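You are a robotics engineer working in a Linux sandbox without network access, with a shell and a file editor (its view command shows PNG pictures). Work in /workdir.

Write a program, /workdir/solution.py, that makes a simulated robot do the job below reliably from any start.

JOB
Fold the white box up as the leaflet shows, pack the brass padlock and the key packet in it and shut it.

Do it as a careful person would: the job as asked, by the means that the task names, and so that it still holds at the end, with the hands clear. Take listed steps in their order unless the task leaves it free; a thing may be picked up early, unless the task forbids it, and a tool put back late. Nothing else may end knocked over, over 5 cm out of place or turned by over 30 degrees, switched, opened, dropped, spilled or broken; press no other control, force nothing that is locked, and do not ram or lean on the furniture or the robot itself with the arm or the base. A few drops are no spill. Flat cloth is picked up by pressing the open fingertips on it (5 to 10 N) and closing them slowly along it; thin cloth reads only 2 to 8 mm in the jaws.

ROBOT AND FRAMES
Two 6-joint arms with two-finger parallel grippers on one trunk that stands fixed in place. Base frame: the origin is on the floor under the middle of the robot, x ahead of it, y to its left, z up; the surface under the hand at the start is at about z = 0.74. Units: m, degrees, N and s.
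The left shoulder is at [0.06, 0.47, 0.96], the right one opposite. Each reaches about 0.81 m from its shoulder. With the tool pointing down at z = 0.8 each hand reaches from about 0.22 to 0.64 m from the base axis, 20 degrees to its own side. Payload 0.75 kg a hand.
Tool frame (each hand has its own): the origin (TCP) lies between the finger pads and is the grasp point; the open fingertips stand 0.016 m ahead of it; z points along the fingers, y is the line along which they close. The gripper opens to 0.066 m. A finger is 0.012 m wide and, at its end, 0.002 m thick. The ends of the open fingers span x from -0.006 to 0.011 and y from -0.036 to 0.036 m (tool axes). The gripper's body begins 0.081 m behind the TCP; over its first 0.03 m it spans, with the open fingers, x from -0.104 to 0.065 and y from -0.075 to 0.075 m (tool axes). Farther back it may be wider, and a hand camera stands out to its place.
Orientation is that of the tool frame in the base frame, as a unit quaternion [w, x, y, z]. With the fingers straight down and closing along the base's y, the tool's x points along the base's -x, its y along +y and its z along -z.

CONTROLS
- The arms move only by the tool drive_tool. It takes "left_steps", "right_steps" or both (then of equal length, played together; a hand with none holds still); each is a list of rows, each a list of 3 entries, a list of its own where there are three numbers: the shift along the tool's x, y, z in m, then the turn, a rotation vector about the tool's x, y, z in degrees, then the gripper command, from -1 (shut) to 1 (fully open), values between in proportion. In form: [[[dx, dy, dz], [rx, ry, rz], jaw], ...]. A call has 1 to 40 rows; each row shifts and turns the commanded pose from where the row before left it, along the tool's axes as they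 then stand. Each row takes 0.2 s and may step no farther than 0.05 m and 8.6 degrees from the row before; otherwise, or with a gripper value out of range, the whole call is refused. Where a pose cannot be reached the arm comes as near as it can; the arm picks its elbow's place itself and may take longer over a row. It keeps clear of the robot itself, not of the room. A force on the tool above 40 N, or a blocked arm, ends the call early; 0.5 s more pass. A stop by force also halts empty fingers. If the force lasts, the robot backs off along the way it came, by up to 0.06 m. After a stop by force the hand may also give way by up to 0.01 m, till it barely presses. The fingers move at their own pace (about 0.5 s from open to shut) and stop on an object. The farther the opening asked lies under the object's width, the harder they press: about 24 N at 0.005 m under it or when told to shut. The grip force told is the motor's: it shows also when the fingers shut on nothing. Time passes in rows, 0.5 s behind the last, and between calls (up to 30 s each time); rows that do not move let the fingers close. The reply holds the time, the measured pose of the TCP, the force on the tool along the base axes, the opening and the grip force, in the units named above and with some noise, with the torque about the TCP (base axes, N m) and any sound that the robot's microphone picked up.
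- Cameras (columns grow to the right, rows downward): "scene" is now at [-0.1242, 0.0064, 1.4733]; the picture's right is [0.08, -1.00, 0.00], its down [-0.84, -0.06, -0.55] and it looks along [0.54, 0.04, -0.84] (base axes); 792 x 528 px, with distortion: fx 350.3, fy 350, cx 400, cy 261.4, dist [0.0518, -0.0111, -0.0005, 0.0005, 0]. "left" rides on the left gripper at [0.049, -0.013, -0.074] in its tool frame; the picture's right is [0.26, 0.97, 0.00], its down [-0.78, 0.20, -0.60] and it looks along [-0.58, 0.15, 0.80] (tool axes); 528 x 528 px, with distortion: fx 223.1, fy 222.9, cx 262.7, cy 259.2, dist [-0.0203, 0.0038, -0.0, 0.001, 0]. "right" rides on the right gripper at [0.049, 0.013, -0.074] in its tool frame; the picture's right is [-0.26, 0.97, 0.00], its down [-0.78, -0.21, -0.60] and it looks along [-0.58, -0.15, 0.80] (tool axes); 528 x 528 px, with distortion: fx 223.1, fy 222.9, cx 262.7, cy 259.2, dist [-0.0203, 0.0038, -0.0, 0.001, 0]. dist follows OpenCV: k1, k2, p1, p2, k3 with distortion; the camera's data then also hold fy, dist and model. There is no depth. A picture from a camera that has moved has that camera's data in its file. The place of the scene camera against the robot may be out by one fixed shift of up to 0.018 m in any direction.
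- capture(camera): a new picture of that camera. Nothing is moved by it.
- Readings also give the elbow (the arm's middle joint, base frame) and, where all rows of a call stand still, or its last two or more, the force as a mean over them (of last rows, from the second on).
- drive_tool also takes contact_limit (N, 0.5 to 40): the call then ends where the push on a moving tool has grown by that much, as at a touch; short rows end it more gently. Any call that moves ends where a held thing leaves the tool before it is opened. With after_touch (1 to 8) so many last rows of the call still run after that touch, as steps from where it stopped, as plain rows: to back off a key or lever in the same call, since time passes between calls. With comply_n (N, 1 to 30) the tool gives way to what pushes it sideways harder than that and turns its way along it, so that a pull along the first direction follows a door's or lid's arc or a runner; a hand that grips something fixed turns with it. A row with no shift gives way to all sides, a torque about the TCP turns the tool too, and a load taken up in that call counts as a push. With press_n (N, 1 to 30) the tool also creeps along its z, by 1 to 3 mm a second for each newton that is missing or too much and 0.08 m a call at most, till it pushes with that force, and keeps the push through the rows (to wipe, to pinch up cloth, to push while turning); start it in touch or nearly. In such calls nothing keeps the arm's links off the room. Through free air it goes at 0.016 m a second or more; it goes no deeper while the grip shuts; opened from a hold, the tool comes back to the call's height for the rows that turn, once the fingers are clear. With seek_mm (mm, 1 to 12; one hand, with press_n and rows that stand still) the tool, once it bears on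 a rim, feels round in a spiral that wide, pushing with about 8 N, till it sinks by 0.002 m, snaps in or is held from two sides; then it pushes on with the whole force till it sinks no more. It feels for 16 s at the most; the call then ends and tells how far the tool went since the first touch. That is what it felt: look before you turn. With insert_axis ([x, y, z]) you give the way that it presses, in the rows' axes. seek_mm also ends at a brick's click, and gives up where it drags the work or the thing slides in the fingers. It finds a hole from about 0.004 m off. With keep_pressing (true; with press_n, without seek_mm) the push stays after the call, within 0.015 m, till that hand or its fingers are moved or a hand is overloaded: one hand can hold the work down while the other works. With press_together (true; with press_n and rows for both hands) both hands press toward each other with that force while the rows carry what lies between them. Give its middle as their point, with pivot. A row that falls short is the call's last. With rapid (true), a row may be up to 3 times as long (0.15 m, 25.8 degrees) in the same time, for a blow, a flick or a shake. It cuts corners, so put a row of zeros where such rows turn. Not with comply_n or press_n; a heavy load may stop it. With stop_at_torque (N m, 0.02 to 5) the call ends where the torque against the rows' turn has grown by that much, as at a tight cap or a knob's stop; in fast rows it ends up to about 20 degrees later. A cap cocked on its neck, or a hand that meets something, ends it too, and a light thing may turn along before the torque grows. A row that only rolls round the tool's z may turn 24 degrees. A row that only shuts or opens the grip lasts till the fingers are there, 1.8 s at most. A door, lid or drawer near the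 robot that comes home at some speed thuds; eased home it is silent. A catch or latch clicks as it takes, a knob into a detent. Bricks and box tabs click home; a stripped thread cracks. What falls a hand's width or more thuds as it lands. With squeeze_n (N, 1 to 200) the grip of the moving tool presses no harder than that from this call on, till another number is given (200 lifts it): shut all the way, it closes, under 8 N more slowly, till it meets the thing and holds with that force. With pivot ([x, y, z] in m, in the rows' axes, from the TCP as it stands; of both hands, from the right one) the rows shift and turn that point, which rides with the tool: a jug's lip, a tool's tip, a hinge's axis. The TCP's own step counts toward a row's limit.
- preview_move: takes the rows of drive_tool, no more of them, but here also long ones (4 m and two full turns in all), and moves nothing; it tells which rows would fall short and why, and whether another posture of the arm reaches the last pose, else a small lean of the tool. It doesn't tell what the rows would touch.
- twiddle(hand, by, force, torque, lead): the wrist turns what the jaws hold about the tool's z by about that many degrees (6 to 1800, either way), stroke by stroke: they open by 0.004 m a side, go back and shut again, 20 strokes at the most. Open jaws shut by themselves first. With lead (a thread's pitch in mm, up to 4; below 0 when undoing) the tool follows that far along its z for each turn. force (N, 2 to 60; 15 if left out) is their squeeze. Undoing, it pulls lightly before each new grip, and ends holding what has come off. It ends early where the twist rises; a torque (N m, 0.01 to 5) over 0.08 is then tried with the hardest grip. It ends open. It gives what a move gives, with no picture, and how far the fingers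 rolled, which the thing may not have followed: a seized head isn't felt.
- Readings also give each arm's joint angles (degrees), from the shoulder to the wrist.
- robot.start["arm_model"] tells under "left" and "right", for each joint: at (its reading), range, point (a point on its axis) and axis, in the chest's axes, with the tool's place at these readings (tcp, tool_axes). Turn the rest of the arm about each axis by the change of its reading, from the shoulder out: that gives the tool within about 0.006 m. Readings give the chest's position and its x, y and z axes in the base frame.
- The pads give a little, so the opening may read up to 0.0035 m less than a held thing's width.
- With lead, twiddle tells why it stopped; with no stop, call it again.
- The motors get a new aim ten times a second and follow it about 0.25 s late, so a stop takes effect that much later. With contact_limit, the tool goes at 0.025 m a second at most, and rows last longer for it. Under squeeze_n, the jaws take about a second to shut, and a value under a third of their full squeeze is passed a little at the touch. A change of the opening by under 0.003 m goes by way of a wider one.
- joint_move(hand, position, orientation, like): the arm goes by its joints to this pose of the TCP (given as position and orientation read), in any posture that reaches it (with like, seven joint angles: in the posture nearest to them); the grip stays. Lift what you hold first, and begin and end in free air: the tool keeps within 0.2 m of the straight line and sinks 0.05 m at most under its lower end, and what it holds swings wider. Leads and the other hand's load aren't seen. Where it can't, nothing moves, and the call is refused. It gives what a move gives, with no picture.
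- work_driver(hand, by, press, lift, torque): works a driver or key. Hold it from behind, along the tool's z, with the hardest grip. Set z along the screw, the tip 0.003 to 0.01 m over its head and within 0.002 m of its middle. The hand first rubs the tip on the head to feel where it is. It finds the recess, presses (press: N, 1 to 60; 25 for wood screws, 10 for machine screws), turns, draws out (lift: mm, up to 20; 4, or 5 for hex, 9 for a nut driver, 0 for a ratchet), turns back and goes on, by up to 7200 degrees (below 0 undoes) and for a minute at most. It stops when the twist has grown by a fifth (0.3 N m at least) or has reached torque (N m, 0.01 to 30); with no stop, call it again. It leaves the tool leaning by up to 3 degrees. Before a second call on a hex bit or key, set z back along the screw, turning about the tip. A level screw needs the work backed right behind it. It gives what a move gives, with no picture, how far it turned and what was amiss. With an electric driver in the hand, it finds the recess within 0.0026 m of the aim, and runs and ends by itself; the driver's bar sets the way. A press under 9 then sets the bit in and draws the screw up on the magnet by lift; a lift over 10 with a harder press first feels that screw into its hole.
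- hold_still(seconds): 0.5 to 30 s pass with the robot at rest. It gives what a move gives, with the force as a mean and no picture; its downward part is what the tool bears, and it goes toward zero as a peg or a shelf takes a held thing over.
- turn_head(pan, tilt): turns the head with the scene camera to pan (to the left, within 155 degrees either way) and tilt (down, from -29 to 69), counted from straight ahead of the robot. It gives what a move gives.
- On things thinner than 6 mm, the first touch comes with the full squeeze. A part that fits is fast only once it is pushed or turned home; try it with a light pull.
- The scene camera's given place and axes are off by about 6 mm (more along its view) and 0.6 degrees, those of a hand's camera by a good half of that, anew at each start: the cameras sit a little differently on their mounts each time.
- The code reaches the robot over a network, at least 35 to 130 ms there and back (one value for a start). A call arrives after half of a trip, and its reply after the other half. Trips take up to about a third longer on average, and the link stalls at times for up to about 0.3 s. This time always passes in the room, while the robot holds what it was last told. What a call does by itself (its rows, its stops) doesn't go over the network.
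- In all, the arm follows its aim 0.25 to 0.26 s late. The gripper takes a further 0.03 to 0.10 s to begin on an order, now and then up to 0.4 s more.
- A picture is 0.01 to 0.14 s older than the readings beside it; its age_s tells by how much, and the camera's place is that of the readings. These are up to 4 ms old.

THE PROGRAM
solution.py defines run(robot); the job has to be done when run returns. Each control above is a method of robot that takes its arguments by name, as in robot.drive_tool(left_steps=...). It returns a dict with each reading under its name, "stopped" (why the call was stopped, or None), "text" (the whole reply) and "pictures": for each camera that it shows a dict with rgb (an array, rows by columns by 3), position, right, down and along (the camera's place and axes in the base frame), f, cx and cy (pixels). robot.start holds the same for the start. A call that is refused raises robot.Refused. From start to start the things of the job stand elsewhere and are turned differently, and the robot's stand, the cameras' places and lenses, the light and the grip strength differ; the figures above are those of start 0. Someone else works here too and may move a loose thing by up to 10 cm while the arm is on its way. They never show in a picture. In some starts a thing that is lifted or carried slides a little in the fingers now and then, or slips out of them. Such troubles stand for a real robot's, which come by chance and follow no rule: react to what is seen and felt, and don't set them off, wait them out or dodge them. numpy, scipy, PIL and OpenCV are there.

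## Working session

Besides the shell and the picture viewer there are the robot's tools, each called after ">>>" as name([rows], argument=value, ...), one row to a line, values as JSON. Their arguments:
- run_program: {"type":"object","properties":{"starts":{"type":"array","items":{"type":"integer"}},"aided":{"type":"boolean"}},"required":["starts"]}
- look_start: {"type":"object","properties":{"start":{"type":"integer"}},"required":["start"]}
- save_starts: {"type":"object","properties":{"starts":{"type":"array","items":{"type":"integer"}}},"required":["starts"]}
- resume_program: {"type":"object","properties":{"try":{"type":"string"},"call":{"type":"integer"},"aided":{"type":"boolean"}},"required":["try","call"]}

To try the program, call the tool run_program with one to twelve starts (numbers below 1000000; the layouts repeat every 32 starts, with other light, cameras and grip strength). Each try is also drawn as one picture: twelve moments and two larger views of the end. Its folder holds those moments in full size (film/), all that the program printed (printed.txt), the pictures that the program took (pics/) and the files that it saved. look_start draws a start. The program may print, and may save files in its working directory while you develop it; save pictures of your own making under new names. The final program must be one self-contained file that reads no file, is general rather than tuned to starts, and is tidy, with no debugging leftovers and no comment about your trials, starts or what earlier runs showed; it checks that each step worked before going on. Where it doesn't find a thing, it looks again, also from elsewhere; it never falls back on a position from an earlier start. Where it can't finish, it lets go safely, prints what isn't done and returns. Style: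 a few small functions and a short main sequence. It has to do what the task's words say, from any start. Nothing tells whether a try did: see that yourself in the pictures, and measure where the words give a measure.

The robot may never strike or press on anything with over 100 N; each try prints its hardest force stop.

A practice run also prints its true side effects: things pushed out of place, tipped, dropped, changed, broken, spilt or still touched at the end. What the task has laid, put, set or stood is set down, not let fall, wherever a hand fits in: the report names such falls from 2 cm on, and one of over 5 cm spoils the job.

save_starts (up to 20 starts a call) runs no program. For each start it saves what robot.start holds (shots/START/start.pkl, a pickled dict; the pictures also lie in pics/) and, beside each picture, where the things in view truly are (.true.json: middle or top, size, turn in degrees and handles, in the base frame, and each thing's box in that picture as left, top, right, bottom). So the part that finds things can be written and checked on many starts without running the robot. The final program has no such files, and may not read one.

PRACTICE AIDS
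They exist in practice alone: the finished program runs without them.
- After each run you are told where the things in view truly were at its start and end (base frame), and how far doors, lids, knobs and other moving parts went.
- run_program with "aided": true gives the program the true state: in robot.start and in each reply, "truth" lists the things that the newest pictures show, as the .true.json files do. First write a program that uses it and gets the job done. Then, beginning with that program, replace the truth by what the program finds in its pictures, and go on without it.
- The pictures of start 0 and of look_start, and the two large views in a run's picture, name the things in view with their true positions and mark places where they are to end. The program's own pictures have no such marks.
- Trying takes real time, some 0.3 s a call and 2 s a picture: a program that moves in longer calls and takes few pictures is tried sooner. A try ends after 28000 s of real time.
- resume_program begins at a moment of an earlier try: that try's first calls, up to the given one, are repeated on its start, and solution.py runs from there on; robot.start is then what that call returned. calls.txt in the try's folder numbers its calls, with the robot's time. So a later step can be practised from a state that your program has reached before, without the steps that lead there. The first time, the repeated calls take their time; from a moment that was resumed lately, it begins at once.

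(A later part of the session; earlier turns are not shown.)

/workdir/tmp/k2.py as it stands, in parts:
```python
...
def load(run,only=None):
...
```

```bash
cd /workdir && cat dev/bench.py dev/job.py dev/dbg.py dev/all.py dev/x1.py dev/state.py
```

```text
# ---------------------------------------------------------------- finding out where the hands truly are

ERRORS = np.array([1.5, 0.5, 0.5, 3, 3, 2, 0.4, 0.4, 0.4, 0.5, 0.5, 0.5, 20, 20, 1.5])     # how large an arm's errors may be


def survey(arm, box, room, count=10):
    """Poses, as unlike as may be, from which the hand's camera looks at the flat blank."""
    def roomy(q):
        return q[4] > 28 and abs(q[5]) < 145
    poses = []
    for y, far, lean, toward, jaws in itertools.product((-160, -50, 60, 170), (0.24, 0.32, 0.4), (15, 30, 45), range(0, 360, 45), range(0, 360, 30)):
        R = leaning(lean, toward, jaws)
        pose = Pose(box(0, y) - R @ (arm.mount[1][:, 2] * far + arm.mount[0] - Z * 0.016), R, OPEN)
        if 0.08 < pose.tip[2] - TABLE < 0.2 and 0.3 < pose.tip[0] < room.far - 0.12 and strain(arm, [pose]) < 0.8 and roomy(arm.joints(pose)):
            poses.append(pose)
    if len(poses) < count:
        raise Trouble(f'the {arm.name} hand cannot come near the blank')
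    joints = np.array([arm.joints(pose) for pose in poses]) * (2, 2, 2, 1, 1, 0.5)
    chosen = [int(np.argmax([pose.tip[2] - pose.R[2, 2] for pose in poses]))]
    while len(chosen) < count:
        chosen.append(int(cdist(joints, joints[chosen]).min(1).argmax()))
    order = chosen[:1]
    while len(order) < count:
        order.append(min(set(chosen) - set(order), key=lambda i: np.linalg.norm(joints[i] - joints[order[-1]])))
    return [poses[i] for i in order]


def find_mount(arm, views):
    """Where the camera sits on the hand, from the fingers that all its pictures show."""
    mean = views[0].moved(*arm.mount)
    mean.shade, mean.hidden = np.mean([view.shade for view in views], 0), 0 * mean.hidden
    fingers = Fingers(OPEN)
    shift = fit(lambda x: (fingers, [mean.nudged(np.r_[x, 0, 0, 0])]), (5, 5, 5), (22, 16, 12, 8, 5, 3, 3))
    return arm.mount[0] + shift * MM, arm.mount[1]


def locate(view, box, starts):
    """The view moved to where it truly was taken from, or None."""
    for start in starts:
        x = fit(lambda x: (box, [view.nudged(x + start)]), (15, 15, 10, 4, 4, 4), (30, 20, 14, 9, 6, 4, 2, 2))
        support = view.nudged(x + start).support(box)[1]
        if len(support) > 60 and support.mean() > 0.75:
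            return view.nudged(x + start)


def calibrate(arm, box, shots):
    """Fit the arm's errors to pictures of the flat blank, each with the joints' readings. Tells how many fitted."""
    def misses(errors):
        cameras = [(arm.camera(q, errors), view) for q, view in located]
        return np.concatenate([np.r_[(p - view.place) / MM, 3 * turn_between(A, view.axes)] for (p, A), view in cameras] + [errors / ERRORS])
    arm.mount = find_mount(arm, [view for _, view in shots])
    starts = [np.r_[0, 0, 0, a, b, 0] for a, b in itertools.product((0, -6, 6), repeat=2)]
    for _ in range(2):
        located = []
        for q, view in shots:
            view = locate(view.moved(*arm.camera(q)), box, starts)
            if view:
                located.append((q, view))
                arm.errors = least_squares(misses, arm.errors, loss='soft_l1').x
    NOTE.append((len(located), np.linalg.norm(misses(arm.errors)[:-15].reshape(-1, 6), axis=1).round(1)))  #dbg
    return np.sum(np.linalg.norm(misses(arm.errors)[:-15].reshape(-1, 6), axis=1) < 4)


def parked(arm):
    return Pose([0.3, 0.48 * arm.outward[1], 0.98], frame(-Z, rot(Z, -15 * arm.outward[1]) @ Y), OPEN)


class Bench:
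    """The robot, and what it has seen of the table and the box."""

    def __init__(self, robot):
        self.robot, self.arms = robot, (Arm(robot, 'left'), Arm(robot, 'right'))
        self.arms[0].other, self.arms[1].other = self.arms[::-1]

    def picture(self, camera):
        return View(self.robot.capture(camera=camera)['pictures'][camera])

    def overview(self):
        return self.picture('scene').moved(*self.head)

    def close_view(self, arm):
        return self.picture(arm.name).moved(*arm.camera(arm.read_q))

    def take_in(self, view):
        """Note the room round the flat blank, and which hand is at the blank's front and which at its lid."""
        self.room = Room(view, self.box)
        self.front_arm, self.lid_arm = self.arms if self.box.y[1] < 0 else self.arms[::-1]
        self.aside = min(0.28, self.room.left - 0.03) if self.front_arm.name == 'left' else min(0.32, -self.room.right - 0.03)
        for arm in self.arms:
            arm.leaflet = self.room.leaflet

    def find_flat(self):
        for pan, tilt in ((0, 55), (-20, 50), (20, 50), (0, 42)):
            self.robot.turn_head(pan=pan, tilt=tilt)
            view = self.picture('scene')
            support, self.box = find_blank(view)
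            if support > 0.75:
                return view
        raise Trouble('the flat blank is not to be seen')

    def take_survey(self, arm):
        shots = []
        for pose in survey(arm, self.box, self.room):
            if self.attempt(travel, (arm, pose), clear=0.13):
                shots.append((arm.read_q, self.picture(arm.name)))
        travel((arm, parked(arm)), clear=0.13)
        return shots

    def get_ready(self):
        """Find the blank, and learn from it how far the arms' readings and the cameras are out."""
        for arm in self.arms:
            arm.home(parked(arm))
        for _ in range(3):
            self.take_in(self.find_flat())
            shots = [self.take_survey(arm) for arm in self.arms]
            view = self.picture('scene')
            if find_blank(view)[1].distance(self.box) < 0.003 and all(calibrate(arm, self.box, own) >= 6 for arm, own in zip(self.arms, shots)):
                break
        else:
            raise Trouble('the hands could not be located by their cameras')
        shift = np.mean([arm.errors[12:14] for arm in self.arms], 0)
        for arm in self.arms:
            arm.errors[12:14] -= shift
            arm.pose = arm.measured().but(gap=OPEN)
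        self.box, view = self.box.moved([*-shift, 0]), view.nudged(np.r_[-shift, 0, 0, 0, 0])
        view = view.nudged(fit(lambda x: (self.box, [view.nudged(x)]), (15, 15, 15, 0.7, 0.7, 0.7), (6, 4, 3, 2, 2)))
        self.head = view.place, view.axes
        self.take_in(view)

    def attempt(self, move, *args, **options):
        """Whether a move went through. Where it did not, the hands are taken clear."""
        try:
            move(*args, **options)
            return True
        except Trouble as why:
            log('  TROUBLE', move.__name__, str(why)[:90], where(), moved())  #dbg
            regain(self.arms)
            return False

    def viewing(self, arm, box):
        """A pose from which the hand's camera looks at the box, or at its lid while that is being worked on."""
        at = box(0, 120 * (box.bends['front'] > 80 and box.lid_slope() < 15))
        off = 0.3 if arm is self.lid_arm and 15 <= box.lid_slope() < 135 else 0.1
        place = np.clip(at[0] + 0.02, 0.33, min(0.44, self.room.far - 0.12)) * X + max(at @ arm.outward + off, -0.02) * arm.outward
        return Pose(place + Z * (TABLE + 0.16), leaning(30, 90 * arm.outward[1], 90 - 90 * arm.outward[1]), OPEN)

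    def look(self, guess=None, loose=()):
        """See where the box is and how it is bent. The loose bends may be quite other than guessed."""
        guess = guess or self.box
        for farther in (0, 0.05, 0.15):
            self.attempt(travel, *((arm, self.viewing(arm, guess).shifted(arm.outward * farther)) for arm in self.arms))
            self.views = [self.overview()] + [self.close_view(arm) for arm in self.arms]
            support, box = follow(guess, self.views, loose)
            if support < 0.72 or box.distance(guess) > 0.02:
                _, place, yaw = self.views[0].search(card(box.bends), guess.centre, 0.16, guess.yaw + np.arange(-45, 46, 3))
                support, box = max((support, box), follow(Box(place, yaw, guess.bends), self.views, loose), key=lambda found: found[0])
            looked(self, support, box)  #dbg
            if support > 0.6:
                self.box = box
                return
            loose = list(PANELS)[1:]
        raise Trouble('the box cannot be made out')

    def look_over(self):
        """See from afar where the flat blank is."""
        self.box = find_blank(self.overview())[1]

    def bring(self, low, high, left):
        """Get the box between these distances ahead and so far to the left and, once a side stands, square to the robot."""
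        for _ in range(7):
            box = self.box
            yaw = 180 * round(box.yaw / 180) if box.standing() else box.yaw
            goal = Box((np.clip(box.centre[0], low + 0.008, high - 0.008), left), yaw, box.bends)
            if low <= box.centre[0] <= high and abs(box.yaw - yaw) < 4 and abs(box.centre[1] - goal.centre[1]) < (0.015 if box.standing() else 0.03):
                return
            if box.standing():
                self.look(goal if self.attempt(slide, self.arms, box, goal) else box)
            else:
                self.attempt(drag, self.arms[int(box(0, 50)[1] < 0)], box, goal)
                self.look(box.moved([*(goal.centre - box.centre)[:2] / MM * 0.7, 0]))
        raise Trouble('the box would not slide to its place')

    def find(self, thing, around=None):
        """The place and the turn of a thing on the table or in the box."""
        room = self.room
        for spot in (None, *itertools.product((0.33, 0.45), (0.3, 0.1, -0.1, -0.3))):
            if spot:
                arm = self.arms[spot[1] < 0]
                self.attempt(travel, (arm, parked(arm).but(tip=[*spot, 0.96])), (arm.other, parked(arm.other)), clear=0.2)
            view = self.close_view(arm) if spot else self.overview()
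            score, place, yaw = view.search(thing, (room.near + 0.22, (room.left + room.right) / 2),
                                            np.array([0.26, (room.left - room.right) / 2 + 0.03]), range(0, 360, 10))
            found(thing, score, place, yaw)  #dbg
            if score > 0.4:
                return place, yaw
        raise Trouble(f'the {thing.__name__} is not to be seen')


# ---------------------------------------------------------------- the job

def fetch(bench, arm, thing, place, yaw, goal, goal_yaws, high):
    """Carry a thing to the goal, unless a last look from over it shows that it has gone."""
    rims = bench.box.rims()
    here, _ = plan_carry(arm, place, yaw, goal, goal_yaws, rims)
    if strain(arm, [here]) > 0.85 and np.linalg.norm((place - SHOULDER[arm.name])[:2]) > 0.58:
        return rake(arm, place)
    travel((arm, here.shifted(Z * 0.075)))
    score, place, yaw = bench.close_view(arm).search(thing, place, 0.025, yaw + np.r_[-15:16:3, 75:106:3])
    found(thing, score, place, yaw)  #dbg
    if score > 0.4:
        here, there = plan_carry(arm, place, yaw, goal, goal_yaws, rims)
        travel((arm, here.shifted(Z * 0.03)), clear=0.05)
        carry(arm, here, there, high)


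def put_aside(bench, thing, other):
    """Lay a thing clear of the folding, beyond the box's front. Out of that hand's reach, the other hands it over on the blank."""
    arm, across, first = bench.front_arm, bench.aside, max(0.29, bench.room.near + 0.05)
    for _ in range(6):
        bench.attempt(travel, *((each, parked(each)) for each in bench.arms))
        (place, yaw), taken = bench.find(thing), bench.find(other)[0]
        if abs(place @ arm.outward - across) < 0.02 and first - 0.02 < place[0] < first + 0.22:
            return
        bench.look_over()
        if place @ arm.outward > -0.06:
            spots = [x * X + across * arm.outward + TABLE * Z for x in first + np.arange(0, 0.21, 0.02)]
            goal = min(spots, key=lambda spot: abs(spot[0] - place[0]) + 9 * max(0, 0.11 - np.linalg.norm(spot - taken)) + 9 * max(0, 0.06 - abs(spot[0] - 0.39)))
            bench.attempt(fetch, bench, arm, thing, place, yaw, goal, (90, 270), 0.028)
        else:
            goal = min((bench.box(x, y, 3) for x in (-40, 0, 40) for y in (-140, 150, 180, 210)), key=lambda spot: np.linalg.norm(spot[:2] - (0.35, 0)))
            bench.attempt(fetch, bench, arm.other, thing, place, yaw, goal, (0, 180), 0.028)
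    raise Trouble(f'the {thing.__name__} could not be laid aside')


def station(bench, edge=0):
    """From where to where ahead the box may stand for work on its near (-1) or far (1) edge, or on its ends."""
    near, far = bench.room.near, bench.room.far
    if edge < 0:
        return max(0.395, near + 0.153) + np.array([0, 0.03])
    return min(max(0.395, near + (0.085 if edge else 0.11)), far - (0.18 if edge else 0.145)) - np.array([0.025, 0])


def fold(bench, hoped, least, where, move, arm, *args):
    """Work on the first of these panels until it is seen to stay bent. Each time round a little less will do."""
    name = next(iter(hoped))
    for tries in range(5):
        bench.bring(*where)
        log(move.__name__, name)  #dbg
        through = bench.attempt(move, arm, bench.box, *args)
        bench.look(bench.box.bent(hoped if through else {}), list(hoped))
        if bench.box.bends[name] >= least - 2 * tries:
            return
    raise Trouble(f'the panel {name} would not stay folded')


def edge_of(box, side):
    return np.sign(box.x[0] * side)


def fold_tray(bench):
    """The sides up, their ears in, and the front wall rolled over the ears."""
    box = bench.box
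    across = -0.025 if bench.lid_arm.name == 'right' else min(0.025, bench.room.left - 0.31)
    for side in sorted((1, -1), key=lambda side: abs(station(bench, edge_of(box, side))[0] - box.centre[0])):
        if bench.box.bends['side', side] > 80: continue  #dbg
        low, high = station(bench, edge_of(box, side))
        skew = bench.box.x[1] * side
        nearer = np.clip(1.5 * (high - 0.395) + 0.35 * skew, 0, 0.07) if edge_of(box, side) > 0 and skew < 0.25 else 0
        fold(bench, {('side', side): 90, ('ear', side, 1): -25, ('ear', side, -1): -25}, 86, (low, high, across - nearer), raise_side, bench.arms, side)
    for side, end in itertools.product((1, -1), repeat=2):
        if bench.box.bends['ear', side, end] > 80: continue  #dbg
        fold(bench, {('ear', side, end): 91}, 86, (*station(bench), across), fold_ear, bench.lid_arm if end > 0 else bench.front_arm, side, end)
    if bench.box.bends['front'] > 80: return  #dbg
    for _ in range(6):
        bench.bring(*station(bench), across)
        log('front')  #dbg
        bench.attempt(roll_front, bench.front_arm, bench.box)
        bench.look(bench.box.bent({'front': 90, 'top': 88, 'inner': 92}), ['front'])
        if bench.box.bends['front'] > 80 and bench.front_arm.clicks:
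            return
        if bench.box.bends['front'] <= 80:
            bench.look(bench.box.bent({'top': 50, 'inner': 20}), ['front', 'top', 'inner'])
    raise Trouble('the front wall\'s tabs would not click home')


def fold_lid(bench):
    """The wings and the flap creased against the table, and the back wall raised with the lid."""
    across = min(0.12, bench.aside - 0.135) * bench.front_arm.outward[1]
    for side in sorted((1, -1), key=lambda side: -edge_of(bench.box, side)):
        if bench.box.bends['wing', side] > 80: continue  #dbg
        fold(bench, {('wing', side): 94}, 86, (*station(bench, edge_of(bench.box, side)), across), crease_wing, bench.lid_arm, side)
    if bench.box.bends['flap'] < 50:  #dbgif
        fold(bench, {'flap': 60}, 54, (*station(bench), across), crease_flap, bench.lid_arm)
    if bench.box.bends['back'] < 25:  #dbgif
        fold(bench, {'back': 37, 'lid': 3}, 28, (*station(bench), 0.03 * bench.front_arm.outward[1]), raise_lid, bench.lid_arm)


def inside(box, place):
    return np.all(np.abs((place - box.centre) @ box.R)[:2] < (0.075, 0.055))


def pack(bench, thing, x):
    for _ in range(5):
        place, yaw = bench.find(thing)
        if inside(bench.box, place):
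            return
        bench.attempt(fetch, bench, bench.front_arm, thing, place, yaw, bench.box(x, 0, 3), bench.box.yaw + np.array([0, 180]), 0.072)
        bench.look()
    raise Trouble(f'the {thing.__name__} could not be packed')


def shut(bench):
    for _ in range(1):
        bench.bring(*station(bench), 0.03 * bench.front_arm.outward[1])
        log('shut')  #dbg
        bench.attempt(shut_lid, bench.lid_arm, bench.box)
        bench.look(bench.box.bent({'back': 88, 'lid': 92, 'flap': 86}), ['back', 'lid'])
        if bench.box.bends['back'] > 82 and bench.box.bends['lid'] > 84:
            return
    raise Trouble('the lid would not stay shut')


def job(bench):
    if not bench.box.standing():  #dbgif
        put_aside(bench, padlock, packet)
        put_aside(bench, packet, padlock)
        bench.look()
    fold_tray(bench)
    fold_lid(bench)
    pack(bench, padlock, -32)
    pack(bench, packet, 32)
    shut(bench)


import pickle, time
np.set_printoptions(suppress=True, linewidth=200, precision=1)
SHORT = {'white box ' + k: v for k, v in {'right side': 'R', 'left side': 'L', 'right front ear': 'rf', 'left front ear': 'lf', 'right back ear': 'rb', 'left back ear': 'lb', 'front wall': 'F', 'wall top': 'T', 'inner wall': 'I', 'back wall': 'B', 'lid': 'lid', 'right lid wing': 'rw', 'left lid wing': 'lw', 'lid flap': 'flap'}.items()}
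KEYS = dict(R=('side', 1), L=('side', -1), rf=('ear', 1, -1), lf=('ear', -1, -1), rb=('ear', 1, 1), lb=('ear', -1, 1), F='front', T='top', I='inner', B='back', lid='lid', flap='flap', rw=('wing', 1), lw=('wing', -1))
TR, NOTE, PLAN, DATA, BRIEF, SEEN, PICS, VERBOSE = {}, [], [], [], [], {}, [], [True]
class Spy:
    def __init__(s, robot): s.robot = robot; s.start = robot.start; s.Refused = robot.Refused; s.note(robot.start); s.n = 0
    def note(s, r):
        for t in r.get('truth', []): TR[SHORT.get(t['name'], t['name'])] = t
        TR['t'] = r.get('t', TR.get('t'))
    def __getattr__(s, k):
        def call(**kw):
            r = getattr(s.robot, k)(**kw); s.note(r); s.last = r; s.n += 1; TR['n'] = s.n
            ex = [l for l in r['text'].split('\n') if l and not l.startswith(('t:', 'left_', 'right_', 'chest', 'head pan', 'left joints', 'right joints', 'stops so far'))]
            if ex and k not in ('capture', 'turn_head'): log('  !', r['t'], ' | '.join(ex)[:110])
            return r
        return call
def angles(keys=None): return ' '.join('%s=%.0f' % (k, TR[k]['now']) for k in (keys or SHORT.values()) if k in TR and (keys or abs(TR[k]['now']) > 1))
def where():
    if 'white box' not in TR: return 't%.0f' % TR['t']
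    b = TR['white box']; return 't%.0f box %.0f %.0f %.0f %s' % (TR['t'], b['centre'][0] * 1000, b['centre'][1] * 1000, b['yaw'] % 360, 'tilt%s' % b['tilt'] if b['tilt'] else '')
def state(a):
    m = a.measured(); return '%s e%s r%s F%s g%.1f/%.0f' % (a.name[0], ((m.tip - a.pose.tip) * 1000).round().astype(int), (a.pose.R @ turn_between(a.pose.R, m.R)).round().astype(int), a.force.round().astype(int), a.opening * 1000, a.grip)
def show(t, arm, key=None):
    if not VERBOSE[0]: return
    w = where(); log(' ', t, w if w.split()[2:] != SEEN.get('w') else '', angles(key) if key else moved(), state(arm)); SEEN['w'] = w.split()[2:]
def true_box():
    return Box(TR['white box']['centre'], TR['white box']['yaw'], {v: TR[k]['now'] for k, v in KEYS.items() if k in TR})
def moved():
    key = [k for k in SHORT.values() if k in TR and abs(TR[k]['now'] - SEEN.get(k, 0)) > 1.5]; SEEN.update({k: TR[k]['now'] for k in key})
    return angles(key) if key else '-'
def keep(bench, tag, pics=()):
    st = dict(arms=[(a.errors, a.mount) for a in bench.arms], room=vars(bench.room), box=(bench.box.centre, bench.box.yaw, bench.box.bends), rest={k: v for k, v in vars(bench).items() if k in ('head', 'aside')}, off=SEEN.get('off'))
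    DATA.append(dict(tag=tag, n=TR['n'], state=pickle.loads(pickle.dumps(st)), truth=dict(TR), q=[a.read_q for a in bench.arms]))
def restore(robot):
    import base64, zlib
    S = pickle.loads(zlib.decompress(base64.b64decode(STATES)))
    pic = robot.capture(camera='scene')['pictures']['scene']
    st = S[min(S, key=lambda k: abs(k[0] - robot.start['t']) + 1e4 * abs(k[1] - pic['f'] - 7 * pic['cx']))]
    robot.start.setdefault('pictures', {})
    for n in ('left', 'right'): robot.start['pictures'].setdefault(n, pic)
    bench = Bench(robot); vars(bench).update(st['rest']); bench.box = Box(*st['box']); bench.room = Room.__new__(Room); vars(bench.room).update(st['room']); bench.front_arm, bench.lid_arm = bench.arms if bench.box.y[1] < 0 else bench.arms[::-1]; SEEN['off'] = st['off']
    for a, (e, m) in zip(bench.arms, st['arms']):
        a.errors, a.mount, a.leaflet = e, m, bench.room.leaflet; a.take_measured(); a.home(a.pose.shifted(Z * 0.005))
    bench.look()
    return bench
def ready(robot):
    bench = Bench(robot); bench.get_ready()
    if 'white box' in TR: tb = true_box(); SEEN['off'] = bench.box.centre - tb.centre
    log('ready', [(n, r.max()) for n, r in NOTE], where(), SEEN.get('off', Z * 0)[:2] * 1000, 'room %.0f %.0f %.0f' % (bench.room.near * 1000, bench.room.far * 1000, bench.room.left * 1000)); keep(bench, 'ready')
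    return bench
LINES = []
def log(*a):
    if BRIEF: LINES.append('  ' + ' '.join(BRIEF)); BRIEF.clear()
    LINES.append(' '.join(map(str, a)))
def looked(bench, support, box):
    o = 'look#%d %.2f %s' % (TR['n'], support, where())
    if 'white box' in TR:
        tb = true_box(); d = (box.centre - tb.centre - SEEN['off'])[:2] * 1000
        o += ' d%s %.1f ' % (d.round().astype(int), (box.yaw - tb.yaw + 180) % 360 - 180)
        o += ' '.join('%s=%.0f(%+.0f)' % (k, tb.bends[v], box.bends[v] - tb.bends[v]) for k, v in KEYS.items() if k in TR and (abs(box.bends[v] - tb.bends[v]) > 5 or abs(tb.bends[v] - SEEN.get('L' + k, 0)) > 2))
        SEEN.update({'L' + k: tb.bends[v] for k, v in KEYS.items()}); moved()
    else:
        o += ' %s %.0f ' % ((box.centre[:2] * 1000).round(), box.yaw % 360) + ' '.join('%s=%.0f' % (k, box.bends[v]) for k, v in KEYS.items() if abs(box.bends[v] - bench.box.bends[v]) > 3)
    log(o, ' '.join(p for p in PLAN if float(p[1:5]) > 0.85)); PLAN.clear()
    old, bench.box = bench.box, box; keep(bench, 'look'); bench.box = old
def found(thing, score, place, yaw):
    n, off, dy = {'padlock': ('brass padlock', 0, -16), 'packet': ('key packet', 90, 0)}[thing.__name__]; o = '  found %s %.2f %s %.0f' % (thing.__name__, score, (place[:2] * 1000).round().astype(int), yaw % 360)
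    if n in TR: t = TR[n]; c = t['centre'] + rot(Z, t['yaw']) @ Y * dy * MM + SEEN['off']; o += ' d%s %.0f' % (((place - c)[:2] * 1000).round().astype(int), (yaw - t['yaw'] - off + 90) % 180 - 90)
    log(o)
def run(robot):
    import traceback
    try: main(Spy(robot)); log('END', where(), angles())
    except Trouble as e: log('FAILED', e, where(), angles(), ' '.join(PLAN))
    except Exception: log(traceback.format_exc()); log('CRASH', where())
    finally:
        pickle.dump(DATA, open('data.pkl', 'wb')); open('log.txt', 'w').write('\n'.join(LINES) + '\n'); print(LINES[-1][:200])
def main(robot):
    job(restore(robot) if robot.start['t'] > 1 else ready(robot))
def main(robot):
    bench = restore(robot)
    bench.attempt(roll_front, bench.front_arm, bench.box)
import sys,pickle,numpy as np,base64,zlib
# state.py RUN:CALL ... -> dev/calib.py holds the bench's knowledge at the last look up to that call, keyed by robot time
S={}
for a in sys.argv[1:]:
    run,call=a.split(':'); D=[d for d in pickle.load(open(f'/workdir/runs/{run}/data.pkl','rb')) if 'state' in d and d['n']<=int(call)]
    t=float(open(f'/workdir/runs/{run}/calls.txt').read().split('\n')[[l.split(' ')[0] for l in open(f'/workdir/runs/{run}/calls.txt')].index(call)].split()[1])
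    d=D[-1]; import json,glob; J=json.load(open(sorted(glob.glob(f'/workdir/runs/{run}/pics/*_scene.json'))[-1])); S[t,J['f']+J['cx']*7]=d['state']; print(run,d['n'],d['tag'],t)
open('/workdir/dev/calib.py','w').write('STATES=%r\n'%base64.b64encode(zlib.compress(pickle.dumps(S))))
```

```bash
cd /workdir && ls runs | tail -30 | tr '\n' ' '; echo; cat runs/079_start4/log.txt | cut -c1-170; for r in 076_start23 076_start4 076_start10 076_start17 077_start23 077_start4 077_start10 077_start17 077_start28 077_start11 077_start19; do echo == $r; grep -A9 -m1 '^front' runs/$r/log.txt | tail -7 | cut -c1-150; done
```

```text
063_start23 064_start23 065_start23 066_start23 067_start23 068_start23 069_start23 070_start23 071_start23 072_start6 072_start9 073_start6 073_start9 074_start6 075_start6 076_start10 076_start17 076_start23 076_start28 076_start4 076_start6 077_start10 077_start11 077_start17 077_start19 077_start23 077_start28 077_start4 078_start4 079_start4 
look#7 0.93 t485 box 386 -21 180  d[1 0] 0.1 R=90(-1) L=91(-1) rf=91(+1) lf=96(+0) rb=93(+1) lb=92(+1) 
  off 0 1st(-1 T=18 I=18) 2nd(-3 T=22 I=20) T=35 I=22 [35. 41.] held - [35. 41.] F[-10.  18.   8.]
  creased t514 box 387 -21 180  T=15 I=8 l e[1 2 0] r[0 0 0] F[-6  3  6] g0.3/25
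  over  rf=97 lf=97 F=91 T=85 I=21 l e[0 0 2] r[0 0 0] F[-8 13  7] g43.6/1
  tuck  F=91 T=97 I=22 l e[1 0 3] r[0 0 0] F[-8 13  7] g43.8/1
  tuck  F=91 T=99 I=30 l e[2 0 5] r[ 0 -1  0] F[-1  4 11] g39.7/4
  ! 525.6 stopped in row 1 (left hand): the held thing left the tool; the commanded pose is now the measured one
  tuck t528 box 388 -23 180  F=90 T=98 I=44 l e[ 2 -2  5] r[-1  0  0] F[ 5 -5  1] g34.5/2
  ! 528.9 stopped in row 1 (left hand): the held thing left the tool; the commanded pose is now the measured one
  ! 529.7 stopped in row 2 (left hand): the held thing left the tool; the commanded pose is now the measured one
  tuck t532 box 387 -29 180  F=89 T=97 I=58 l e[ 0 -6  7] r[-1 -1  0] F[ 7 -8  4] g25.8/5
  tuck t532 box 387 -30 180 tilt1 F=89 T=91 I=71 l e[-1 -9 11] r[-2 -1  0] F[ 10 -12  -5] g18.9/28
  tuck  F=89 T=83 I=82 l e[ -1 -12  13] r[-2 -1  0] F[ 12 -17  -7] g16.7/25
  TROUBLE roll_front the inner wall did not go down t533 box 387 -30 180 tilt1 rf=90 lf=90 F=89 T=83 I=82
END t542 box 386 -36 179  R=91 L=91 rf=89 lf=89 rb=85 lb=86 F=52 T=57 I=42
== 076_start23
  over  rf=100 lf=100 F=91 T=72 I=21 l e[-1  0  3] r[0 0 0] F[-9 16  8] g45.3/5
  down  R=91 rf=93 lf=93 T=98 I=38 l e[3 1 1] r[0 0 0] F[-2  9  9] g44.1/6
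  tight t459 box 375 -27 179 tilt2 rf=90 lf=90 F=89 T=74 I=98 B=2 l e[ 2 -1  0] r[0 0 0] F[ 12 -16  -9] g16.1/15
  sq200 t460 box 375 -28 179 tilt1 F=90 T=70 I=110 l e[ 3  2 -1] r[0 0 0] F[  8 -10  -9] g8.8/14
  sq5  F=90 T=70 I=110 l e[3 2 0] r[0 0 0] F[ 8 -9 -7] g8.8/13
  sq5 t463 box 375 -28 179  F=90 T=72 I=108 l e[3 2 3] r[0 0 0] F[-4  6 12] g8.8/13
  sq3  F=90 T=73 I=107 l e[3 2 3] r[0 0 0] F[-4  7 10] g8.8/13
== 076_start4
  over t440 box 394 -26 179 tilt1 L=80 lf=-41 F=86 T=82 I=18 l e[3 2 2] r[0 0 1] F[-6 13  8] g44.0/3
  down t442 box 394 -26 179  rf=89 F=84 T=69 I=60 l e[ 2  1 -5] r[0 0 1] F[2 0 3] g44.0/4
  tight t444 box 386 -18 179  L=83 lf=-48 T=29 I=106 l e[-6 -5 -8] r[-1  0  1] F[ 14 -24 -16] g36.7/30
  sq200  F=84 T=25 I=110 l e[-7 -5 -8] r[-1  0  1] F[ 12 -22 -15] g36.4/30
  sq5 t447 box 386 -18 179 tilt1 F=83 T=33 I=101 l e[-6 -5 -5] r[-1  0  0] F[ 10 -19 -12] g38.7/8
  sq5 t448 box 386 -18 179  F=84 T=36 I=99 l e[-6 -5 -1] r[0 0 0] F[-6  4  6] g38.7/6
  sq3  F=84 T=38 I=97 l e[-6 -5 -1] r[0 0 0] F[-6  4  6] g38.6/6
== 076_start10
  over  R=84 rf=-52 F=87 T=78 I=17 r e[ 2 -1  3] r[0 0 0] F[-10 -14   8] g44.2/4
  down  rf=-54 lf=90 T=96 I=40 r e[4 0 1] r[ 0 -1  0] F[ -8 -11   7] g44.2/4
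  tight t574 box 390 -17 2 tilt2 R=77 rf=-45 F=90 T=70 I=108 B=2 r e[2 1 0] r[ 0 -1  0] F[ 11  12 -12] g11.0/13
  sq200  F=90 T=70 I=110 r e[2 0 0] r[ 0 -1  0] F[13 14 -9] g8.3/22
  sq5  F=90 T=70 I=110 r e[2 0 0] r[ 0 -1  0] F[ 9 10 -8] g9.0/6
  sq5 t580 box 390 -17 2 tilt1 F=90 T=78 I=103 r e[3 0 3] r[ 0 -1  0] F[ 1  2 10] g9.0/6
  sq3  F=90 T=79 I=102 r e[2 0 1] r[ 0 -1  0] F[2 3 8] g9.3/3
== 076_start17
== 077_start23
  over t469 box 380 -30 179  rf=94 lf=94 F=91 T=79 I=14 l e[0 0 2] r[0 0 0] F[-9 15  6] g44.4/2
  down  rf=90 lf=90 F=88 T=94 I=39 l e[ 2  1 -3] r[0 0 0] F[-2  8  8] g44.8/7
  tight t475 box 376 -26 181 tilt2 F=89 T=42 I=114 l e[-4 -4 -5] r[0 0 0] F[ 13 -22 -14] g26.2/18
  light t478 box 376 -26 181  F=89 T=41 I=115 l e[-4 -3 -1] r[0 0 0] F[-7  9  6] g26.6/19
  ! 486.6 stopped in row 5 (left hand): the force on the tool passed its limit at 40 N (the readings are from after the 
  TROUBLE roll_front the arms were stopped: stopped in row 5 (left hand): the force on the tool passed its limi t487 box 370 -20 183 tilt19 T=33 I=127
look#230 0.91 t498 box 366 77 181  d[ 1 -1] -0.1 rf=88(+5) lf=89(+3) rb=90(+3) lb=89(+1) F=51(-12) T=22(+66) I=75(+17) B=4(-2) 
== 077_start4
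  over  rf=95 F=91 T=75 I=18 l e[-2 -1  3] r[0 0 0] F[-7 12  6] g44.0/2
  down  rf=90 lf=90 F=87 T=89 I=41 l e[-1  0 -2] r[0 0 0] F[-6 11  6] g45.5/15
  tight t528 box 381 -17 181  F=88 T=28 I=119 l e[-8 -5 -7] r[0 0 0] F[ 10 -20 -17] g31.0/27
  light t531 box 380 -16 181  F=88 T=27 I=120 l e[-9 -4 -1] r[0 0 0] F[-5  4  9] g30.8/27
  ! 533.0 stopped in row 7 (left hand): the force on the tool passed its limit at 40 N (the readings are from after the 
  TROUBLE roll_front the arms were stopped: stopped in row 7 (left hand): the force on the tool passed its limi t533 box 378 -12 183 tilt15 F=90 T=27 
  ! 543.4 heard: thud
== 077_start10
  over  rf=96 lf=96 F=91 T=73 I=15 r e[-1  1  5] r[1 0 0] F[ -8 -11   7] g45.2/3
  down  rf=92 lf=92 T=98 I=39 r e[-1  1  1] r[0 0 0] F[-5 -8  8] g44.0/4
  tight t518 box 391 -21 0 tilt1 F=90 T=70 I=110 r e[-1  0  1] r[0 0 0] F[ 8  9 -9] g8.5/23
  light t520 box 391 -21 0  F=90 T=71 I=109 r e[-1  0  6] r[0 0 0] F[-2 -2 16] g8.5/23
  pressed  F=90 T=70 I=109 r e[-1 -1  1] r[0 0 0] F[ 0  2 -6] g0.0/20
look#256 0.91 t532 box 389 -18 0  d[1 0] -0.4 rf=90(+3) lf=90(+2) F=90(-3) T=70(+18) I=109(-17) 
front
== 077_start17
  over  F=90 T=78 I=18 l e[-2  0  1] r[0 0 0] F[-2  6  6] g44.8/5
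  down  rf=90 lf=90 F=88 T=93 I=36 l e[-1  2 -2] r[0 0 0] F[-7 12  6] g46.6/12
  tight t557 box 397 -17 180  F=88 T=28 I=119 l e[-8 -4 -7] r[0 0 0] F[ 11 -20 -16] g30.7/28
  light  F=88 T=27 I=120 l e[-8 -4  0] r[0 0 0] F[-1 -2 10] g30.3/27
  ! 561.4 stopped in row 6 (left hand): the force on the tool passed its limit at 40 N (the readings are from after the 
  TROUBLE roll_front the arms were stopped: stopped in row 6 (left hand): the force on the tool passed its limi t561 box 393 -12 182 tilt6 F=90 T=32 I
  ! 571.4 heard: thud
== 077_start28
  over t519 box 391 -18 180  rf=103 lf=104 F=91 T=73 I=18 l e[-2 -1  4] r[-1  0  0] F[-8 13  8] g44.6/3
  down t522 box 391 -19 180  rf=90 lf=90 F=88 T=95 I=42 l e[ 1 -1 -1] r[0 0 0] F[-3  7  6] g43.6/7
  ! 522.6 stopped in row 1 (left hand): the held thing left the tool; the commanded pose is now the measured one
  tight t526 box 394 -20 179 tilt7 F=62 T=30 I=64 l e[ 4 -5 10] r[-1 -1  0] F[  9 -13  -8] g40.7/28
  light t529 box 394 -21 179 tilt2 F=61 T=26 I=75 l e[3 1 4] r[ 0 -1  0] F[-5  7  4] g39.7/30
  pressed t537 box 392 -22 182 tilt33 F=26 T=24 I=75 l e[-2 -4  1] r[-1  0  1] F[  4  -8 -15] g37.4/30
  rehome True l e[-1  0 13] r[-1 -1  0] F[-10  10  -2] g66.0/0
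== 077_start11
  over t476 box 394 -25 176  R=88 rf=95 F=91 T=78 I=17 l e[ 0 -1  2] r[0 0 0] F[-7 12  6] g43.9/2
  down t478 box 394 -26 176  R=90 rf=91 lf=92 T=98 I=39 l e[ 2 -1  1] r[0 0 0] F[-5 11 10] g43.9/4
  tight t481 box 394 -25 176 tilt1 F=90 T=70 I=110 l e[2 0 0] r[0 0 0] F[  7 -10  -9] g8.4/19
  light t484 box 394 -25 176  F=90 T=71 I=109 l e[2 0 4] r[ 0 -1  0] F[-5  7 14] g8.4/20
  ! 488.0 heard: click, click
  pressed  F=90 T=83 I=96 l e[ 1  0 -2] r[0 0 0] F[ 2 -1 -6] g0.0/16
look#232 0.93 t494 box 392 -27 176  d[ 1 -1] -0.6 lf=90(+5) F=90(-2) T=83(+5) I=96(-5) 
== 077_start19
  over  F=90 T=78 I=15 l e[ 0 -1  3] r[-1  0  0] F[-7 12  5] g44.4/1
  down  T=97 I=40 l e[2 1 0] r[0 0 0] F[-5  9  4] g44.7/5
  tight t511 box 391 -24 181 tilt1 F=90 T=30 I=128 l e[-6 -4 -5] r[0 0 0] F[  8 -16 -15] g24.5/28
  light t514 box 391 -24 181  F=90 T=29 I=128 l e[-6 -4 -1] r[0 0 0] F[ 0 -2  8] g23.8/28
  ! 515.3 stopped in row 7 (right hand): the force on the tool passed its limit at 40 N (the readings are from after the
  TROUBLE roll_front the arms were stopped: stopped in row 7 (right hand): the force on the tool passed its lim t515 box 391 -15 181 tilt14 T=51 I=123
look#272 0.91 t530 box 384 -20 182  d[2 0] -0.8 lf=89(+3) F=52(-1) T=48(+40) I=72(+20) 
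```

```bash
cd /workdir && python3 - <<'E'
import pickle
D=pickle.load(open('runs/077_start10/data.pkl','rb'))
for d in D[-6:]:
    t=d['truth']; print(d['n'],[ (k,t[k]['now']) for k in ('F','T','I','rf','lf')])
print(t['I']); print(t['white box'])
E
for r in 064_start23 076_start23 076_start10 076_start28 076_start6 078_start4; do echo == $r; f=runs/$r/log.txt; [ -f $f ] || f=runs/$r/printed.txt; grep -B1 -A14 -m1 'tight' $f | cut -c1-130; done
```

```text
334 [('F', 47.6), ('T', 42.2), ('I', 66.4), ('rf', 91.3), ('lf', 91.5)]
338 [('F', 47.6), ('T', 52.2), ('I', 66.4), ('rf', 91.3), ('lf', 91.5)]
356 [('F', 51.7), ('T', 28.7), ('I', 75.4), ('rf', 89.3), ('lf', 89.2)]
360 [('F', 51.7), ('T', 28.7), ('I', 75.4), ('rf', 89.3), ('lf', 89.2)]
383 [('F', 51.7), ('T', 22.1), ('I', 75.4), ('rf', 88.9), ('lf', 88.8)]
387 [('F', 51.7), ('T', 22.1), ('I', 75.4), ('rf', 88.9), ('lf', 88.8)]
{'name': 'white box inner wall', 'centre': [0.356, -0.113, 0.803], 'handles': [[0.356, -0.097, 0.812]], 'moves': 'turns', 'axis': [-1.0, 0.02, 0.0], 'pivot': [0.355, -0.135, 0.79], 'now': 75.4, 'shut_open': [90.0, 0.0]}
{'name': 'white box', 'centre': [0.357, -0.029, 0.741], 'size': [0.173, 0.143, 0.003], 'yaw': -1.0, 'tilt': 0, 'foot_top_z': [0.74, 0.743]}
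== 064_start23
  down t245 box 383 -23 741 178.0 t0 rf=92 F=90 T=98 I=40 l e[1 1 2] r[0 0 0] F[-5 12 11] g43.6/6
  tight t247 box 383 -22 742 178.0 t1 rf=90 T=71 I=104 l e[ 1 -1  0] r[0 0 0] F[ 7 -6 -6] g13.1/18
200 70.8 109.3 l e[1 1 0] r[0 0 0] F[ 8 -9 -8] g8.5/20 t249 box 383 -22 742 178.0 t0
5 71.0 109.0 l e[1 1 0] r[0 0 0] F[ 10 -13  -8] g9.1/6 t250 box 383 -22 742 178.0 t0
5 79.7 100.7 l e[2 2 3] r[0 0 0] F[-4  6 12] g9.1/6 t252 box 383 -22 741 178.0 t0
  ! 253.2 heard: click, click
3 80.2 100.2 l e[1 2 0] r[0 0 0] F[ 1 -2  7] g9.1/2 t253 box 383 -22 741 178.0 t0
  free t255 box 383 -22 741 178.0 t0 T=80 I=99 l e[0 4 0] r[1 0 0] F[ 0  1 -6] g24.4/0
  press  F=90 T=80 I=99 l e[0 1 1] r[0 0 0] F[ 2 -3  4] g0.1/16
  press  F=90 T=80 I=99 l e[ 0  1 -1] r[0 0 0] F[ 2 -1 10] g0.1/16
  press  F=90 T=84 I=96 l e[ 0  1 -2] r[0 0 0] F[ 2  0 17] g0.1/16
  press  F=89 T=87 I=92 l e[ 0  1 -2] r[0 0 0] F[ 0  1 22] g0.1/16
  off  F=90 T=88 I=92 l e[ 0  2 -1] r[0 0 0] F[ 0  0 -6] g0.1/16
front t267 box 381 -24 742 178.0 t0 R=90 L=90 rf=90 lf=90 rb=91 lb=89 F=90 T=88 I=92 l0.49 r0.35 l0.76
== 076_start23
  down  R=91 rf=93 lf=93 T=98 I=38 l e[3 1 1] r[0 0 0] F[-2  9  9] g44.1/6
  tight t459 box 375 -27 179 tilt2 rf=90 lf=90 F=89 T=74 I=98 B=2 l e[ 2 -1  0] r[0 0 0] F[ 12 -16  -9] g16.1/15
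  sq200 t460 box 375 -28 179 tilt1 F=90 T=70 I=110 l e[ 3  2 -1] r[0 0 0] F[  8 -10  -9] g8.8/14
  sq5  F=90 T=70 I=110 l e[3 2 0] r[0 0 0] F[ 8 -9 -7] g8.8/13
  sq5 t463 box 375 -28 179  F=90 T=72 I=108 l e[3 2 3] r[0 0 0] F[-4  6 12] g8.8/13
  sq3  F=90 T=73 I=107 l e[3 2 3] r[0 0 0] F[-4  7 10] g8.8/13
  ! 469.7 heard: click, click
  pressed t474 box 375 -27 179  F=90 T=88 I=92 l e[-4 -1 -1] r[0 0 0] F[ 0  0 -7] g0.1/17
look#225 0.96 t477 box 373 -30 179  d[0 0] -0.0 rf=90(+3) lf=90(+2) F=90(-1) T=88(+0) I=92(+0) l0.86
look#233 0.93 t492 box 370 117 180  d[1 0] -0.5  
crease_wing ('wing', -1)
  off 2 1st(-2 lw=27) 2nd(-5 lw=33) lw=161 [-30.  11.] held lw=163 [-30.  11.] F[ 0. -2.  4.]
look#248 0.93 t530 box 369 122 179  d[1 0] -0.2 lw=96(-0) 
look#256 0.93 t542 box 409 118 179  d[1 0] -0.3  
crease_wing ('wing', 1)
  off 1 1st(-1 rw=18) 2nd(-4 rw=30) rw=160 [-27.  10.] held - [-29.  10.] F[-6. -2.  3.]
== 076_start10
  down  rf=-54 lf=90 T=96 I=40 r e[4 0 1] r[ 0 -1  0] F[ -8 -11   7] g44.2/4
  tight t574 box 390 -17 2 tilt2 R=77 rf=-45 F=90 T=70 I=108 B=2 r e[2 1 0] r[ 0 -1  0] F[ 11  12 -12] g11.0/13
  sq200  F=90 T=70 I=110 r e[2 0 0] r[ 0 -1  0] F[13 14 -9] g8.3/22
  sq5  F=90 T=70 I=110 r e[2 0 0] r[ 0 -1  0] F[ 9 10 -8] g9.0/6
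  sq5 t580 box 390 -17 2 tilt1 F=90 T=78 I=103 r e[3 0 3] r[ 0 -1  0] F[ 1  2 10] g9.0/6
  sq3  F=90 T=79 I=102 r e[2 0 1] r[ 0 -1  0] F[2 3 8] g9.3/3
  ! 585.4 heard: click, click
  pressed t589 box 389 -18 1 tilt1 F=89 T=88 I=91 r e[ 1 -1 -1] r[0 0 0] F[ 2  2 -5] g0.3/20
look#283 0.73 t592 box 386 -14 1 tilt1 d[1 0] -0.3 R=80(+48) rf=-49(+140) lf=90(+3) rb=98(-11) F=89(-3) T=88(+0) I=91(+1) 
look#291 0.72 t607 box 355 -114 1 tilt1 d[1 1] -0.2 R=80(+48) rf=-53(+144) rb=98(-11) 
crease_wing ('wing', 1)
  off 1 1st(-1 rw=28) 2nd(-5 rw=38) rw=160 [-31.  12.] held rw=163 [-32.  11.] F[ 6. -6.  2.]
look#306 0.74 t643 box 352 -121 2 tilt1 d[1 1] -0.4 R=80(+48) rf=-53(+144) rb=98(-11) rw=96(-2) 
look#314 0.77 t655 box 401 -118 1  d[0 1] -0.0 R=88(+40) rf=-66(+157) rb=98(-11) 
crease_wing ('wing', -1)
  off -2 1st(-1 lw=19) 2nd(-12 lw=4) off -2 1st(-2 lw=25) 2nd(-5 lw=37) lw=156 [-30.  12.] held - [-30.  12.] F[-5.  2.  5.]
== 076_start28
  down  T=98 I=39 l e[-1 -2  0] r[0 0 0] F[-5 10  8] g43.7/3
  tight t511 box 395 -17 179 tilt1 lf=90 T=70 I=110 l e[ 0 -1  0] r[0 0 0] F[ 12 -17 -10] g8.3/22
  sq200  F=90 T=70 I=110 l e[ 0 -1 -1] r[-1  0  0] F[ 10 -14 -10] g8.2/22
  sq5  F=90 T=70 I=110 l e[ 0 -1 -1] r[0 0 0] F[ 7 -9 -8] g8.2/22
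  sq5 t516 box 395 -16 179  F=90 T=71 I=109 l e[-1 -1  4] r[0 0 0] F[-3  1 13] g8.2/23
  sq3  F=90 T=71 I=109 l e[-1 -1  4] r[0 0 0] F[-4  2 14] g8.2/22
  pressed  F=90 T=70 I=108 l e[-2  1  0] r[0 0 0] F[ 0 -2 -6] g0.1/24
look#259 0.90 t529 box 393 -19 180  d[0 1] -0.9 lf=90(+2) F=90(-0) T=70(+1) I=108(-86) l0.86
FAILED the front wall's tabs would not click home t529 box 393 -19 180  R=90 L=90 rf=90 lf=90 rb=90 lb=91 F=90 T=70 I=108 
== 076_start6
  down t519 box 436 -26 180  R=91 rf=93 lf=93 T=98 I=39 l e[3 0 2] r[-1  0  0] F[-3  7 10] g44.1/5
  tight t520 box 435 -24 181 tilt1 rf=90 lf=90 F=89 T=74 I=97 l e[ 1 -2 -1] r[ 0 -1  0] F[ 7 -7 -2] g16.1/13
  sq200 t522 box 435 -25 181 tilt1 F=90 T=70 I=110 l e[ 2  2 -1] r[0 0 0] F[ 8 -8 -2] g8.4/18
  sq5 t523 box 436 -25 181 tilt1 F=90 T=71 I=109 l e[ 2  2 -1] r[0 0 0] F[ 1 -2 -1] g8.7/5
  ! 524.9 heard: click, click
  sq5 t525 box 436 -24 181  F=90 T=80 I=100 l e[2 2 1] r[0 0 0] F[-6 10 11] g9.5/6
  sq3  F=90 T=81 I=100 l e[ 1  2 -2] r[0 0 0] F[-5  6  7] g9.5/2
  pressed  F=90 T=95 I=84 l e[ 0  0 -1] r[0 0 0] F[ 1 -2 -6] g0.3/15
look#260 0.93 t538 box 433 -27 181  d[-2 -1] 0.1 lf=90(+2) F=90(-1) T=95(-7) I=84(+8) l0.87
look#268 0.86 t551 box 419 119 179  d[-2 -1] 0.4 T=95(-7) I=84(+7) 
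crease_wing ('wing', -1)
  off 1 1st(-1 lw=25) 2nd(-4 lw=34) lw=159 [-28.  11.] held lw=166 [-29.  10.] F[5. 1. 1.]
look#283 0.83 t586 box 417 128 178  d[-2 -1] 0.3 T=95(-7) I=84(+7) lw=97(-1) 
look#291 0.82 t600 box 501 120 179  d[-2  0] -0.4 T=95(-7) I=84(+7) 
crease_wing ('wing', 1)
  off -0 1st(-1 rw=14) 2nd(-15 rw=0) off -1 1st(-1 rw=13) 2nd(-14 rw=0) off -1 1st(-1 rw=13) 2nd(-2 rw=23) rw=159 [-25.  10.] held
== 078_start4
```

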